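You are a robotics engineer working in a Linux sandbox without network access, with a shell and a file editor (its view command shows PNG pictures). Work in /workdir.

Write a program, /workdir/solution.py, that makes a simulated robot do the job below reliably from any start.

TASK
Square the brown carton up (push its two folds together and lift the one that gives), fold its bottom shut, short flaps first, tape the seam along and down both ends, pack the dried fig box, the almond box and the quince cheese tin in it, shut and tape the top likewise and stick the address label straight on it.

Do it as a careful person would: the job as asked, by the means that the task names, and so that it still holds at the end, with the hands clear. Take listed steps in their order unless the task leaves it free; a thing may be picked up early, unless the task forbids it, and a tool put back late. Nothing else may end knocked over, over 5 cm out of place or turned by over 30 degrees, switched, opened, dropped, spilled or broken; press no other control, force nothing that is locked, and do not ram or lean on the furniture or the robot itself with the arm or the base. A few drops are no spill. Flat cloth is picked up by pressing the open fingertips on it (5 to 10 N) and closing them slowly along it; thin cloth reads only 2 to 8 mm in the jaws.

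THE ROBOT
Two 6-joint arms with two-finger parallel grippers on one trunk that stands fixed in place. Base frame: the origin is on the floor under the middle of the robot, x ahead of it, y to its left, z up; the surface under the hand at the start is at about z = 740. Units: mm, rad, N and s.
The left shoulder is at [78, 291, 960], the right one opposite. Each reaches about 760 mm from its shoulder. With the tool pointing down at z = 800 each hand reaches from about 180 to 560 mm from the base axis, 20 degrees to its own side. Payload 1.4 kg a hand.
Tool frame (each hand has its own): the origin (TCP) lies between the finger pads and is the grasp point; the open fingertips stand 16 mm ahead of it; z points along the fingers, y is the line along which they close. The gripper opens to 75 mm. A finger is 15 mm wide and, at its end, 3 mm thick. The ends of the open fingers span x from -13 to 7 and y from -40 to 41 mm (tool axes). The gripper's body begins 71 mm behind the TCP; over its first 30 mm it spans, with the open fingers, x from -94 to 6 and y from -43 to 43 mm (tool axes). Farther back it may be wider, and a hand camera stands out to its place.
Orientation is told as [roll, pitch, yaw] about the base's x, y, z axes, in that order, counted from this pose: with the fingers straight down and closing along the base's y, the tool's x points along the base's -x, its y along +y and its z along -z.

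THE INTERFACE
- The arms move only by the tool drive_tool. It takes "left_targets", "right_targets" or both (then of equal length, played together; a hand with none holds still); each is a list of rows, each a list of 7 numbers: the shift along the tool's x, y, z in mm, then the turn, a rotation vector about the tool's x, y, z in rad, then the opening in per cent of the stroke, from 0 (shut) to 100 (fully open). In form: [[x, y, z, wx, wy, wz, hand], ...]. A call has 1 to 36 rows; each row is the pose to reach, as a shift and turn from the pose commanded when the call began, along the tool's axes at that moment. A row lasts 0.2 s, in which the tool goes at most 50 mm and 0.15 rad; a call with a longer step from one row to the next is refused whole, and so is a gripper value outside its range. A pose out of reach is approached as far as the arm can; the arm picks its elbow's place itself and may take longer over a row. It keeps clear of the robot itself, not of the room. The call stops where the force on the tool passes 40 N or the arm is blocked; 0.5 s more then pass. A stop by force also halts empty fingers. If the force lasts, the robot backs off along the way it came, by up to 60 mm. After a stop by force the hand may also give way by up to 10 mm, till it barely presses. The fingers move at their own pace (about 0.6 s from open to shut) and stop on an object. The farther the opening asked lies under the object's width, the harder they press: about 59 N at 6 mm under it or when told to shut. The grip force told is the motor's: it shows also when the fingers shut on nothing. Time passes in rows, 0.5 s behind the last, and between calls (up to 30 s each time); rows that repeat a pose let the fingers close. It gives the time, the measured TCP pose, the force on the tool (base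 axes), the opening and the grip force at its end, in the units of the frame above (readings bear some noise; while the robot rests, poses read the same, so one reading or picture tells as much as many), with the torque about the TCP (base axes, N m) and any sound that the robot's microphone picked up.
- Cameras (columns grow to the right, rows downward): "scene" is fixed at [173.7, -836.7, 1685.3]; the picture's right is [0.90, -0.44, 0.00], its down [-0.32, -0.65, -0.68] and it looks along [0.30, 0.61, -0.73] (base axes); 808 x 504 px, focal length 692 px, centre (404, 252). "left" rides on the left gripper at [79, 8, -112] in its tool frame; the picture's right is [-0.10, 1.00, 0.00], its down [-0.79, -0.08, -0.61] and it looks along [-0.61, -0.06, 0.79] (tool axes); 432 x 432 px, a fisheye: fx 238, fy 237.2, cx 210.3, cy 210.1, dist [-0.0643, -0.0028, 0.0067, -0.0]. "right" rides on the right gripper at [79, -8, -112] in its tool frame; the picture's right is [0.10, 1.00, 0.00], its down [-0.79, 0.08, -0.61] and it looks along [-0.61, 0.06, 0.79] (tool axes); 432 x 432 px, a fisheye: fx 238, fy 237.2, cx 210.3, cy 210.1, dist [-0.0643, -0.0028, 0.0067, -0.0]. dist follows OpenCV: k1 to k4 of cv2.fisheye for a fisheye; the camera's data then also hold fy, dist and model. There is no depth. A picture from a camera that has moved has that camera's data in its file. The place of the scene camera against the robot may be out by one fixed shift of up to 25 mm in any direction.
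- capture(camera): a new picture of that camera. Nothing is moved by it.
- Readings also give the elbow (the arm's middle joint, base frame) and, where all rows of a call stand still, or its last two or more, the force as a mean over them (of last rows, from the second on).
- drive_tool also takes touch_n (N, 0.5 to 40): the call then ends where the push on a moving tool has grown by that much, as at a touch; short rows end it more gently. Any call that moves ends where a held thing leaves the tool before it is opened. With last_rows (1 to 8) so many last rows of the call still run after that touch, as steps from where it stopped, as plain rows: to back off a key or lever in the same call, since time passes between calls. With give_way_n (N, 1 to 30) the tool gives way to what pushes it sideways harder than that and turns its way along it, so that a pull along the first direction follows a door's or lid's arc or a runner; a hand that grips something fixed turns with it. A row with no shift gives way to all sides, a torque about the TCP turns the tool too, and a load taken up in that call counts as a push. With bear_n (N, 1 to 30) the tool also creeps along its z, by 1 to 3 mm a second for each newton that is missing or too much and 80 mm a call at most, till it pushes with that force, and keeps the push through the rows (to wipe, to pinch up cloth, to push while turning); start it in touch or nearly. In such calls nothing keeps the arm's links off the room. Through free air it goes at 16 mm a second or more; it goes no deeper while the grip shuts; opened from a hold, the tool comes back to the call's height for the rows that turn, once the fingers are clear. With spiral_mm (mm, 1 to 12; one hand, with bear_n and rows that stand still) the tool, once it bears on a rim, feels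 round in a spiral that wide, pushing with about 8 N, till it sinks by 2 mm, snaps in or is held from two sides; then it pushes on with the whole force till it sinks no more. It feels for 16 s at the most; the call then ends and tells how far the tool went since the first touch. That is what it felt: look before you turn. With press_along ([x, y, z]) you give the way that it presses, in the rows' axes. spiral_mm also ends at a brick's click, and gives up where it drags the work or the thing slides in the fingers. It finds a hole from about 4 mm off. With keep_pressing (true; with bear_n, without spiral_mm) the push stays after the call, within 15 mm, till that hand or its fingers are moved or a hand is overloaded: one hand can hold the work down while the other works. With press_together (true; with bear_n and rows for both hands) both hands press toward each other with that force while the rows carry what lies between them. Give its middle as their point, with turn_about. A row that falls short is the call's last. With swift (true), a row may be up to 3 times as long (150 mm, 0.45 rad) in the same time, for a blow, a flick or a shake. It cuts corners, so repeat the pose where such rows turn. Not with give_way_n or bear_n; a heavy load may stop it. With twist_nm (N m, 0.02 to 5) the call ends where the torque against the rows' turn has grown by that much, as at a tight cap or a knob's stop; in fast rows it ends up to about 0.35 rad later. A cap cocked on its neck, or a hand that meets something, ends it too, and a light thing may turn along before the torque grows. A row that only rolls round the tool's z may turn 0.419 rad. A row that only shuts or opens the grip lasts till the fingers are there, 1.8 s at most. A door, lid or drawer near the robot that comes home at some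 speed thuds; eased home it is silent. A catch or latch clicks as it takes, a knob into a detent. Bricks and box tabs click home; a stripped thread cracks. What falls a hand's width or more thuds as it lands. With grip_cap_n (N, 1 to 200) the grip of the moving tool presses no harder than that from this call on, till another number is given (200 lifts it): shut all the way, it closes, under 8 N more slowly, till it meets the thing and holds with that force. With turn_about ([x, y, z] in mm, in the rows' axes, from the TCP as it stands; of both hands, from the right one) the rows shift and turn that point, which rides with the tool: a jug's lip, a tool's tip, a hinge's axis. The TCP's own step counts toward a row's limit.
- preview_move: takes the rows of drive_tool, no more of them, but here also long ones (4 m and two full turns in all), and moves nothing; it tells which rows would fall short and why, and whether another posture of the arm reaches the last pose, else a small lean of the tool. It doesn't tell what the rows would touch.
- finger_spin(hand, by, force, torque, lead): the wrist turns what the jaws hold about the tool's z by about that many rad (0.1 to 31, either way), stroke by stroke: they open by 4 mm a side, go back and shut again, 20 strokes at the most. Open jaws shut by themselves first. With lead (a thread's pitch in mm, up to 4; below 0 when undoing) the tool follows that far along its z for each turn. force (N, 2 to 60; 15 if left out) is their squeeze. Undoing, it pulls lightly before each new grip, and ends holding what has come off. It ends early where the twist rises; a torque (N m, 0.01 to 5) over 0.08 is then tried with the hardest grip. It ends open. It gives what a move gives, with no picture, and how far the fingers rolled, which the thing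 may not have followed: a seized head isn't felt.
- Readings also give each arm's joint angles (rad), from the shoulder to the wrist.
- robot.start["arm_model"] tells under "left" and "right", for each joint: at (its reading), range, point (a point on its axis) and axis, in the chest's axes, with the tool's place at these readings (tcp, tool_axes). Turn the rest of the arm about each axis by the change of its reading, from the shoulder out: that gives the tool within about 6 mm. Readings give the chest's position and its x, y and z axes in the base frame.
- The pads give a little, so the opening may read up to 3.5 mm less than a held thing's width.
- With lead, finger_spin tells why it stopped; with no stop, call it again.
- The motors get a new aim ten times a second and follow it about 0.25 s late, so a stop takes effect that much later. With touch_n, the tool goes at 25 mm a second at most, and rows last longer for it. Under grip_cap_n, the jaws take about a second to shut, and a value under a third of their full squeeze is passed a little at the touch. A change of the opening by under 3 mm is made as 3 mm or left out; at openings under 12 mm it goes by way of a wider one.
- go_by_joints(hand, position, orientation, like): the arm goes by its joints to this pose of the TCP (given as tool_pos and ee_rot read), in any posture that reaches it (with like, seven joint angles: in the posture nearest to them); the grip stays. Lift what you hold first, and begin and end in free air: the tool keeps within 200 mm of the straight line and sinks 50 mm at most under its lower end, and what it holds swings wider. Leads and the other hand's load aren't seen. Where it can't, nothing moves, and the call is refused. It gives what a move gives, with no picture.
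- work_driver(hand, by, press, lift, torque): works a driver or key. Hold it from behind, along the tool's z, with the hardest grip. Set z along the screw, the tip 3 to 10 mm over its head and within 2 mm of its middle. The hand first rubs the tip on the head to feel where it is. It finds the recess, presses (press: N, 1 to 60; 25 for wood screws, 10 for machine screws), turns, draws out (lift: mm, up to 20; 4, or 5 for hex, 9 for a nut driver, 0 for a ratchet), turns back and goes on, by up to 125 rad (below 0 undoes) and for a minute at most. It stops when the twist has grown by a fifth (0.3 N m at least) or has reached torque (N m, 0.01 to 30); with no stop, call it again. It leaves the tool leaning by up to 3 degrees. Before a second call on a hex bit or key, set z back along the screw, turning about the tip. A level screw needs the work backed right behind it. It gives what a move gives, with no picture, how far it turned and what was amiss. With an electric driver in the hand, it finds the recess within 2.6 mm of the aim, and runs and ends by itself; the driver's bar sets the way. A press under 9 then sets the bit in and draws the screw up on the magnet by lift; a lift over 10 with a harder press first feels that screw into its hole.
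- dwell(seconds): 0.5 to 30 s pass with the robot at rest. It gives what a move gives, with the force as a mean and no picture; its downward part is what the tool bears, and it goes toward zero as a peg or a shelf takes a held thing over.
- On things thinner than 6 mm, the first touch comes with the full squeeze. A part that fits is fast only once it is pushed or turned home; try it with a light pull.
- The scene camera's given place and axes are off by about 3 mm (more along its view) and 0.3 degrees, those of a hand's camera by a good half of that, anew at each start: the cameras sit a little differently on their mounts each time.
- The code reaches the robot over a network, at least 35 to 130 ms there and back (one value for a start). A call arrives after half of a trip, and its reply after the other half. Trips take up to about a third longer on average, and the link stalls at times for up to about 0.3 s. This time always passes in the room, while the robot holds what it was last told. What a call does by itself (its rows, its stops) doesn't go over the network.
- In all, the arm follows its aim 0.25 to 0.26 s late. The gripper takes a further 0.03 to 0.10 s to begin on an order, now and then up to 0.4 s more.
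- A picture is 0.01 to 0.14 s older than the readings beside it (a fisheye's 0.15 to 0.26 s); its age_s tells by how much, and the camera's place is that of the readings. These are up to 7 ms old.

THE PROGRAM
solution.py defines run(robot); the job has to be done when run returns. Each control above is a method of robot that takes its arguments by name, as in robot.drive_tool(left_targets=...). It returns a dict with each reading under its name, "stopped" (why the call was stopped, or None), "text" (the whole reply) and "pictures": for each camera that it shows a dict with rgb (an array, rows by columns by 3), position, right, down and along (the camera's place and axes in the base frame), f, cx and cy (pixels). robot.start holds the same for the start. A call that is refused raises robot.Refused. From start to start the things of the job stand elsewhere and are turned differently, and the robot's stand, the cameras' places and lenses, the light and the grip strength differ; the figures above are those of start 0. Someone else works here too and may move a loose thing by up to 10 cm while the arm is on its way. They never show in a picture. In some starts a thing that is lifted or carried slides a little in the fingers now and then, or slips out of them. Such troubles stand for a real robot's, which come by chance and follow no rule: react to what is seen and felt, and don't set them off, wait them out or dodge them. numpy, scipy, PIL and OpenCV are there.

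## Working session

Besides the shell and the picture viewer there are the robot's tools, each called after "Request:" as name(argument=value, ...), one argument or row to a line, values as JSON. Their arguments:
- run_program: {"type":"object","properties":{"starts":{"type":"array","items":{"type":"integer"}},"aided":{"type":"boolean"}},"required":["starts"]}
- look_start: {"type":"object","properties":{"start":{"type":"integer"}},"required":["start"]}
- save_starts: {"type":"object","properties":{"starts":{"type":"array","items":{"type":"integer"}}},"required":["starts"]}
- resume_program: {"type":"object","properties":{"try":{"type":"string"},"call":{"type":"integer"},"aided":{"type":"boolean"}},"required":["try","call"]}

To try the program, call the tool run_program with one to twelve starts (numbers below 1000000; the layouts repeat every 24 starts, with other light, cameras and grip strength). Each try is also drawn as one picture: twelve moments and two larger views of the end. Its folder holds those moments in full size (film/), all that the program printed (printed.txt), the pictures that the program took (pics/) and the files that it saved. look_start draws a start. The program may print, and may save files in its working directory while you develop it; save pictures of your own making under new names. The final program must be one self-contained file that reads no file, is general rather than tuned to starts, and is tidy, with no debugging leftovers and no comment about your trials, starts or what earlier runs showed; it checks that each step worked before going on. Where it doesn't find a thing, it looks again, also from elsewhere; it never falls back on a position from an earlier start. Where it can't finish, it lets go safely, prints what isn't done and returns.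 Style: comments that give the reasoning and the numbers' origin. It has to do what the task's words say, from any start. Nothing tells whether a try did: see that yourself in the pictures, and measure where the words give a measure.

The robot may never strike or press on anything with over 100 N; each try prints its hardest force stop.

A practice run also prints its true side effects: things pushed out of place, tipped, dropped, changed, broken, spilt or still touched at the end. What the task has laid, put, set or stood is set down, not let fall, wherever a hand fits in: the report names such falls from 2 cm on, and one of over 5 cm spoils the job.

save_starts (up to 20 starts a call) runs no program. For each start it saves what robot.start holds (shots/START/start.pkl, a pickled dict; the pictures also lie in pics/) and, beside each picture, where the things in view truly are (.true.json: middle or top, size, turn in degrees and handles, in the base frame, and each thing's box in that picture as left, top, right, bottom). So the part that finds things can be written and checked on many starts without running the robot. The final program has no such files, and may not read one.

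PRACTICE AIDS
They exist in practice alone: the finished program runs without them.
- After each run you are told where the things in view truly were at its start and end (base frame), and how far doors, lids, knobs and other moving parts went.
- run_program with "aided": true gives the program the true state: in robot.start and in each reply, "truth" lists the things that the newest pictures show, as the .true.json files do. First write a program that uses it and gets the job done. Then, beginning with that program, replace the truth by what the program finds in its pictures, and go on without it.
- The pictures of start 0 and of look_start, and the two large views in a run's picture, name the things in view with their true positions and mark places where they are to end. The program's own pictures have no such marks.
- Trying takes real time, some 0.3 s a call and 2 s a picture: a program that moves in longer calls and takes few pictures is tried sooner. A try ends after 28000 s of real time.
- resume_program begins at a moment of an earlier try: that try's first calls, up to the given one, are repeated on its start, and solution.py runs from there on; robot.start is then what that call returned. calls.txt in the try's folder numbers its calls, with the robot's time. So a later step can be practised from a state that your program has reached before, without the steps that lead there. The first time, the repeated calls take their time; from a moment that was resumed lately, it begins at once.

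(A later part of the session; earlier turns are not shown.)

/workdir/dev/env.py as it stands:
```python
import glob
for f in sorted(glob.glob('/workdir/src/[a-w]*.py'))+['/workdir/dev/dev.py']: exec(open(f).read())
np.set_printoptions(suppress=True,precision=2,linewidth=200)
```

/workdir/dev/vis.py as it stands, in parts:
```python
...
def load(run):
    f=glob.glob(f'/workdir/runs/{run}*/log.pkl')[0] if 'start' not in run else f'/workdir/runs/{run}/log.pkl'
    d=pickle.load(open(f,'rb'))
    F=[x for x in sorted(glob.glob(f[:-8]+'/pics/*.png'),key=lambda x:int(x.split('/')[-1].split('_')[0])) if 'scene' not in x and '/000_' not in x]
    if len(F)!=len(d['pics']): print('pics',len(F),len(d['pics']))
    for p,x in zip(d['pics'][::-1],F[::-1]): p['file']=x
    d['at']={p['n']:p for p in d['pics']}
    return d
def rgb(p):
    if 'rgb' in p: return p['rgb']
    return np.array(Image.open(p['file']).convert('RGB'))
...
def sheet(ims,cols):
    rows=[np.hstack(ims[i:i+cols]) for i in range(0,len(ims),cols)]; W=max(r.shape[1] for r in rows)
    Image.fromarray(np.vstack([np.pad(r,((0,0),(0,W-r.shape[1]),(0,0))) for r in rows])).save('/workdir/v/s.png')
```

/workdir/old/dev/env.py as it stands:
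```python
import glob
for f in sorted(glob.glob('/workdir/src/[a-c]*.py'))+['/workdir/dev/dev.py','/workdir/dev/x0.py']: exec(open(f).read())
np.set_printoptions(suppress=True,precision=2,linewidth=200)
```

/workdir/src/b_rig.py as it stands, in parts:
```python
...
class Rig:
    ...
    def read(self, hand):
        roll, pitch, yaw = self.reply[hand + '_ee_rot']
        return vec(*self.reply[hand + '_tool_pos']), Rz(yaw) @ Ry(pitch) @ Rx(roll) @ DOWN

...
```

```bash
cd /workdir; for s in 4 7 1; do echo "--- $s"; dev/L 064_start$s 'mark blong' 130 | grep -vE '^ *choose . -|^ *[~^]+$|File|hold_beside|shift_open' | sed -E 's/ \| err.*//' ; done
```

```text
--- 4
== mark blong call 299 t=717 cpu 27
tape ([442 -80] 7d) t=717 #299
 take right gun ([-80 -28 -6] R) t=717 #299
 [#304] gun NONE
 search right gun [418 -586 769] t=731 #304
 [#307] gun@[423 -583]35 err [-5.3 -2.6 -0.7] -0.4
 hold_shut t=750 #314
 [#317 l] NO FIT | true c=[451 -60 871] yaw 5.5 skew 88 UP n46 l96 f38 r93
 [#321 l] c=[436 -69 871] yaw 4.9 skew 88 UP n47 l98 f40 r96 m186 s0.70
 lay_tape t=778 #330
 >> #335 t=786 heard : rip, snap
 STOP #335 stopped in row 4 (right hand): the arm was blocked; the commanded pose is now the measured one
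 !!RETRY stopped in row 4 (right hand): the arm was blocked; the commanded pose is now the measured one
 [#341 l] c=[440 -75 870] yaw 4.0 skew 88 UP n54 l98 f78 r96 m148 s0.65
 [#346 l] c=[440 -72 871] yaw 4.4 skew 87 UP n51 l98 f73 r96 m175 s0.84
 => near 51 (true 53) far 75 (true 53)
 STOP #348 stopped in row 2 (right hand): the arm was blocked; the commanded pose is now the measured one
 !!RETRY stopped in row 2 (right hand): the arm was blocked; the commanded pose is now the measured one
 [#353 l] c=[440 -75 871] yaw 4.1 skew 87 UP n52 l98 f78 r96 m142 s0.63
 STOP #355 stopped in row 4 (right hand): the arm was blocked; the commanded pose is now the measured one
 !!RETRY stopped in row 4 (right hand): the arm was blocked; the commanded pose is now the measured one
 [#358 l] c=[439 -75 870] yaw 3.9 skew 87 UP n53 l98 f78 r96 m141 s0.63
 hold_shut t=834 #360
 [#364 l] NO FIT | true c=[454 -65 871] yaw 4.3 skew 88 UP n53 l96 f53 r93
 [#368 l] c=[440 -74 871] yaw 3.9 skew 88 UP n54 l98 f79 r96 m145 s0.65
 STOP #375 stopped in row 2 (right hand): the arm was blocked; the commanded pose is now the measured one
 !!RETRY stopped in row 2 (right hand): the arm was blocked; the commanded pose is now the measured one
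 [#380 l] c=[448 -78 871] yaw 3.5 skew 88 UP n48 l97 f78 r96 m123 s0.68
 [#385 l] c=[447 -77 871] yaw 3.8 skew 87 UP n53 l98 f74 r96 m147 s0.82
 => near 51 (true 53) far 77 (true 53)
 STOP #387 stopped in row 4 (right hand): the arm was blocked; the commanded pose is now the measured one
 !!RETRY stopped in row 4 (right hand): the arm was blocked; the commanded pose is now the measured one
 [#392 l] c=[448 -79 871] yaw 3.5 skew 87 UP n52 l97 f79 r96 m134 s0.75
 try: return f(g,*a,**k)
 raise GiveUp(str(last))
<run_path>.GiveUp: stopped in row 4 (right hand): the arm was blocked; the commanded pose is now the measured one

END t=901 calls 392 cpu 35
--- 7
== mark blong call 243 t=573 cpu 24
tape ([442 -80] 7d) t=573 #243
 take right gun ([-80 -28 -6] R) t=573 #243
 [#248] gun@[419 -587]34 err [-3.1 -3.6 -1.1] -0.2
 hold_shut t=598 #253
 [#256 l] c=[439 -75 870] yaw 4.6 skew 87 UP n47 l92 f39 r97 m148 s0.65
 lay_tape t=611 #262
 choose l 0.61 (-35 -24d -20d 0d)
 >> #286 t=667 left hand out of reach, approached as far as the arm can : row 7 (row 7: the arm would meet the other arm; short by
 !!RETRY row 7 (row 7: the arm would meet the other arm; short by 5.0 mm and 0.017 rad)
 >> #287 t=670 left hand out of reach, approached as far as the arm can : row 12 (row 12: the arm would meet the other arm; short 
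 >> #289 t=674 left hand out of reach, approached as far as the arm can : row 2 (row 2: the arm would meet the other arm; short by
 >> #290 t=675 right hand out of reach, approached as far as the arm can : row 3 (row 3: the arm would meet the other arm; short b
 choose l 0.81 (0d -15d -135d 1)
 [#295 l] NO FIT | true c=[428 -67 871] yaw -0.8 skew 87 UP n90 l92 f90 r94
 choose l 0.29 (0d 0d 135d 1)
 >> #297 t=692 left hand out of reach, approached as far as the arm can : row 9 (row 9: the arm would meet the other arm; short by
 f(g,rows); fr=sys._getframe(1); who=[]
 raise Retry(stopped)
<run_path>.Retry: row 9 (row 9: the arm would meet the other arm; short by 14.0 mm and 0.14 rad)

END t=692 calls 297 cpu 29
--- 1
== mark blong call 279 t=662 cpu 25
tape ([442 -80] 7d) t=662 #279
 take right gun ([-80 -28 -6] R) t=662 #279
 [#284] gun@[419 -588]34 err [-0.3 -2.4 -0.4] 0.5
 hold_shut t=689 #289
 [#292 l] NO FIT | true c=[463 -83 871] yaw 5.9 skew 88 UP n46 l89 f38 r93
 [#296 l] c=[445 -83 870] yaw 5.6 skew 87 UP n47 l88 f39 r95 m160 s0.59
 lay_tape t=717 #305
 choose l 0.74 (40 -30d 0d 0d)
 >> #343 t=803 heard : snap
put right gun@[419 -588]34 t=805 #344
 STOP #345 stopped in row 36 (right hand): the arm was blocked; the commanded pose is now the measured one
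 !!RETRY stopped in row 36 (right hand): the arm was blocked; the commanded pose is now the measured one
 [#349 l] NO FIT | true c=[461 -88 871] yaw 4.9 skew 88 UP n90 l90 f90 r93
 [#354 l] c=[445 -87 869] yaw 5.5 skew 88 UP n58 l90 f69 r90 m153 s0.82
 [#359 l] NO FIT | true c=[461 -89 871] yaw 5.0 skew 88 UP n90 l90 f90 r93
 => far 72 (true 90) near 62 (true 90)
put right gun@[419 -588]34 t=846 #359
taped t=859 #367
 [#370 r] c=[442 -85 868] yaw 5.3 skew 88 UP n63 l90 f71 r90 m156 s0.59
tape ([442 -80] 7d) t=864 #370
 take right gun ([-80 -28 -6] R) t=864 #370
 [#374] gun@[420 -592]14 err [-0.9 -3.8 -0.5] -19.4
 !!RETRY the gun keeps being moved
 [#377 r] c=[443 -85 869] yaw 5.3 skew 88 UP n63 l90 f76 r90 m182 s0.65
 choose r 0.02 ()
 park_gun t=879 #377
 take right gun ([-95 -28 -6] R) t=879 #377
 [#381] gun@[423 -591]33 err [1.2 -2.5 -0.6] -0.0
 !!RETRY the gun keeps being moved
 [#385 r] c=[442 -85 868] yaw 5.3 skew 88 UP n63 l90 f76 r89 m179 s0.68
 take right gun ([-95 -28 -6] R) t=894 #385
 [#389] gun@[422 -591]33 err [0.9 -2.4 -0.1] 0.1
 put right gun@[418 -586]35 t=908 #392
 take right gun ([-80 -28 -6] R) t=916 #399
 [#403] gun@[419 -587]32 err [-1.1 -3.4 -0.7] -0.6
 hold_shut t=938 #408
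 [#411 l] NO FIT | true c=[461 -89 871] yaw 4.9 skew 88 UP n90 l90 f90 r?
 [#415 l] NO FIT | true c=[461 -89 871] yaw 4.9 skew 88 UP n90 l90 f90 r?
 [#420 l] c=[445 -87 870] yaw 5.5 skew 88 UP n61 l90 f74 r89 m169 s0.77
 lay_tape t=977 #428
 choose l 0.52 (15 -30d -10d 0d)
 >> #458 t=1044 right hand out of reach, approached as far as the arm can : row 2 (row 2: the arm would meet the other arm; short 
 !!RETRY row 2 (row 2: the arm would meet the other arm; short by 5.0 mm and 0.017 rad)
 [#464 l] NO FIT | true c=[462 -110 871] yaw 3.4 skew 88 UP n90 l90 f90 r93
 [#468 l] c=[447 -112 870] yaw 3.8 skew 87 UP n110 l90 f73 r89 m194 s0.60
 [#472 l] NO FIT | true c=[462 -110 871] yaw 3.4 skew 88 UP n90 l90 f90 r93
 => far 73 (true 90) near 110 (true 90)
 >> #474 t=1099 heard : snap
 hold_shut t=1102 #475
 [#478 l] NO FIT | true c=[462 -110 871] yaw 3.4 skew 88 UP n90 l90 f90 r93
 [#482 l] NO FIT | true c=[462 -110 871] yaw 3.4 skew 88 UP n90 l90 f90 r93
 [#487 l] c=[445 -109 870] yaw 4.0 skew 87 UP n109 l90 f73 r89 m178 s0.59
 lay_tape t=1140 #494
 choose l 0.33 (-35 -16d -28d 60d)
 >> #517 t=1198 right hand out of reach, approached as far as the arm can : row 2 (row 2: the arm would meet the other arm; short 
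 !!RETRY row 2 (row 2: the arm would meet the other arm; short by 9.0 mm and 0.035 rad)
 [#523 l] NO FIT | true c=[462 -111 871] yaw 3.4 skew 88 UP n90 l90 f90 r93
 [#527 l] c=[447 -112 870] yaw 3.7 skew 87 UP n110 l90 f71 r89 m203 s0.65
 [#531 l] NO FIT | true c=[462 -111 871] yaw 3.4 skew 88 UP n90 l90 f90 r93
 => far 72 (true 90) near 110 (true 90)
 >> #533 t=1255 heard : snap
 hold_shut t=1260 #534
 [#537 l] NO FIT | true c=[462 -111 871] yaw 3.4 skew 88 UP n90 l90 f90 r93
 [#541 l] NO FIT | true c=[462 -111 871] yaw 3.4 skew 88 UP n90 l90 f90 r93
 [#546 l] c=[446 -110 871] yaw 3.7 skew 87 UP n109 l90 f72 r89 m187 s0.62
 lay_tape t=1296 #553
 choose l 0.16 (-35 -16d -28d 60d)
 >> #575 t=1353 left hand out of reach, approached as far as the arm can : row 7 (row 7: the arm would meet the other arm; short b
 !!RETRY row 7 (row 7: the arm would meet the other arm; short by 4.0 mm and 0.017 rad)
 >> #576 t=1356 left hand out of reach, approached as far as the arm can : row 12 (row 12: the arm would meet the other arm; short
 >> #577 t=1357 right hand out of reach, approached as far as the arm can : row 1 (row 1: the arm would meet the other arm; short 
 >> #579 t=1362 right hand out of reach, approached as far as the arm can : row 8 (row 8: the arm would meet the other arm; short 
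 [#584 l] NO FIT | true c=[477 -110 871] yaw 4.3 skew 88 UP n90 l90 f90 r93
 choose l 0.80 (0d 0d 135d 1)
 [#588 l] c=[462 -111 870] yaw 4.4 skew 87 UP n60 l90 f75 r89 m162 s0.87
 choose l 0.98 (15d -15d -180d 1)
 [#592 l] NO FIT | true c=[477 -110 871] yaw 4.3 skew 88 UP n90 l90 f90 r93
 => far 75 (true 90) near 31 (true 90)
 rig.travel('right', *Roller(rig).ways((-END - ROLLER_RADIUS - 45, -TAIL, 0, 0, 0)))
 path = self.route(hand, arm.joints(way[0], way[1]), max(gap, arm.gap))
 raise GiveUp(f'the {hand} arm finds no free way')
<run_path>.GiveUp: the right arm finds no free way

END t=1395 calls 593 cpu 101
```

```bash
cd /workdir; export OMP_NUM_THREADS=1; python3 dev/tp.py 064_start4 328 335; cat > /tmp/a.py <<'E'
exec(open('/workdir/dev/vis.py').read())
for r,ns in (('064_start4',(330,334,335,336,347,348,355)),('064_start1',(343,344,345))):
  d=load(r); L={l['n']:l['r'] for l in d['log']}; P={l['n']:l for l in d['plays'] if l['h']=='right'}
  for n in ns: print(n,np.array(L[n]['right_tool_pos']),np.delete(L[n]['right_joint angles'],2),'sent',P[n]['sent'] if n in P else '',L[n]['right_wrist_force'],L[n]['right_moment'],L[n]['right_grip_width'])
d=load('064_start4'); ims=[]
for n in (304,330,346):
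    p=d['at'][n]; ims.append(cv2.resize(rgb(p),None,fx=1.3,fy=1.3))
sheet(ims,3)
E
python3 /tmp/a.py
```

```text
grip [-80.  -27.5  -6. ] [0. 2. 0.] skew 87.6
328 [-149   -4  -48] miss [ 2 -4  7] push [0. 0.] axle t,z [-0.1 -1.6] tilt 0 
329 [-150   -1  -53] miss [ 1 -1  2] push [0. 0.] axle t,z [-0.1 -0.5] tilt 0 
331 [-133    5  -52] miss [ 0 -3  4] push [0. 0.] axle t,z [2.4 0.3] tilt 0 
332 [-127    9  -57] miss [-1 -2  2] push [0. 0.] axle t,z [2.4 1. ] tilt 0 
333 [-108   11  -58] miss [4 0 0] push [5.5 0. ] axle t,z [1.4 1.7] tilt -1 rip
334 [-108    7  -26] miss [ 4 -2  5] push [5.5 0.7] axle t,z [1.7 0.3] tilt 0 ripTraceback (most recent call last):
  File "/tmp/a.py", line 4, in <module>
    for n in ns: print(n,np.array(L[n]['right_tool_pos']),np.delete(L[n]['right_joint angles'],2),'sent',P[n]['sent'] if n in P else '',L[n]['right_wrist_force'],L[n]['right_moment'],L[n]['right_grip_width'])
                                  ~~~~^^^^^^^^^^^^^^^^^^
KeyError: 'right_tool_pos'
```

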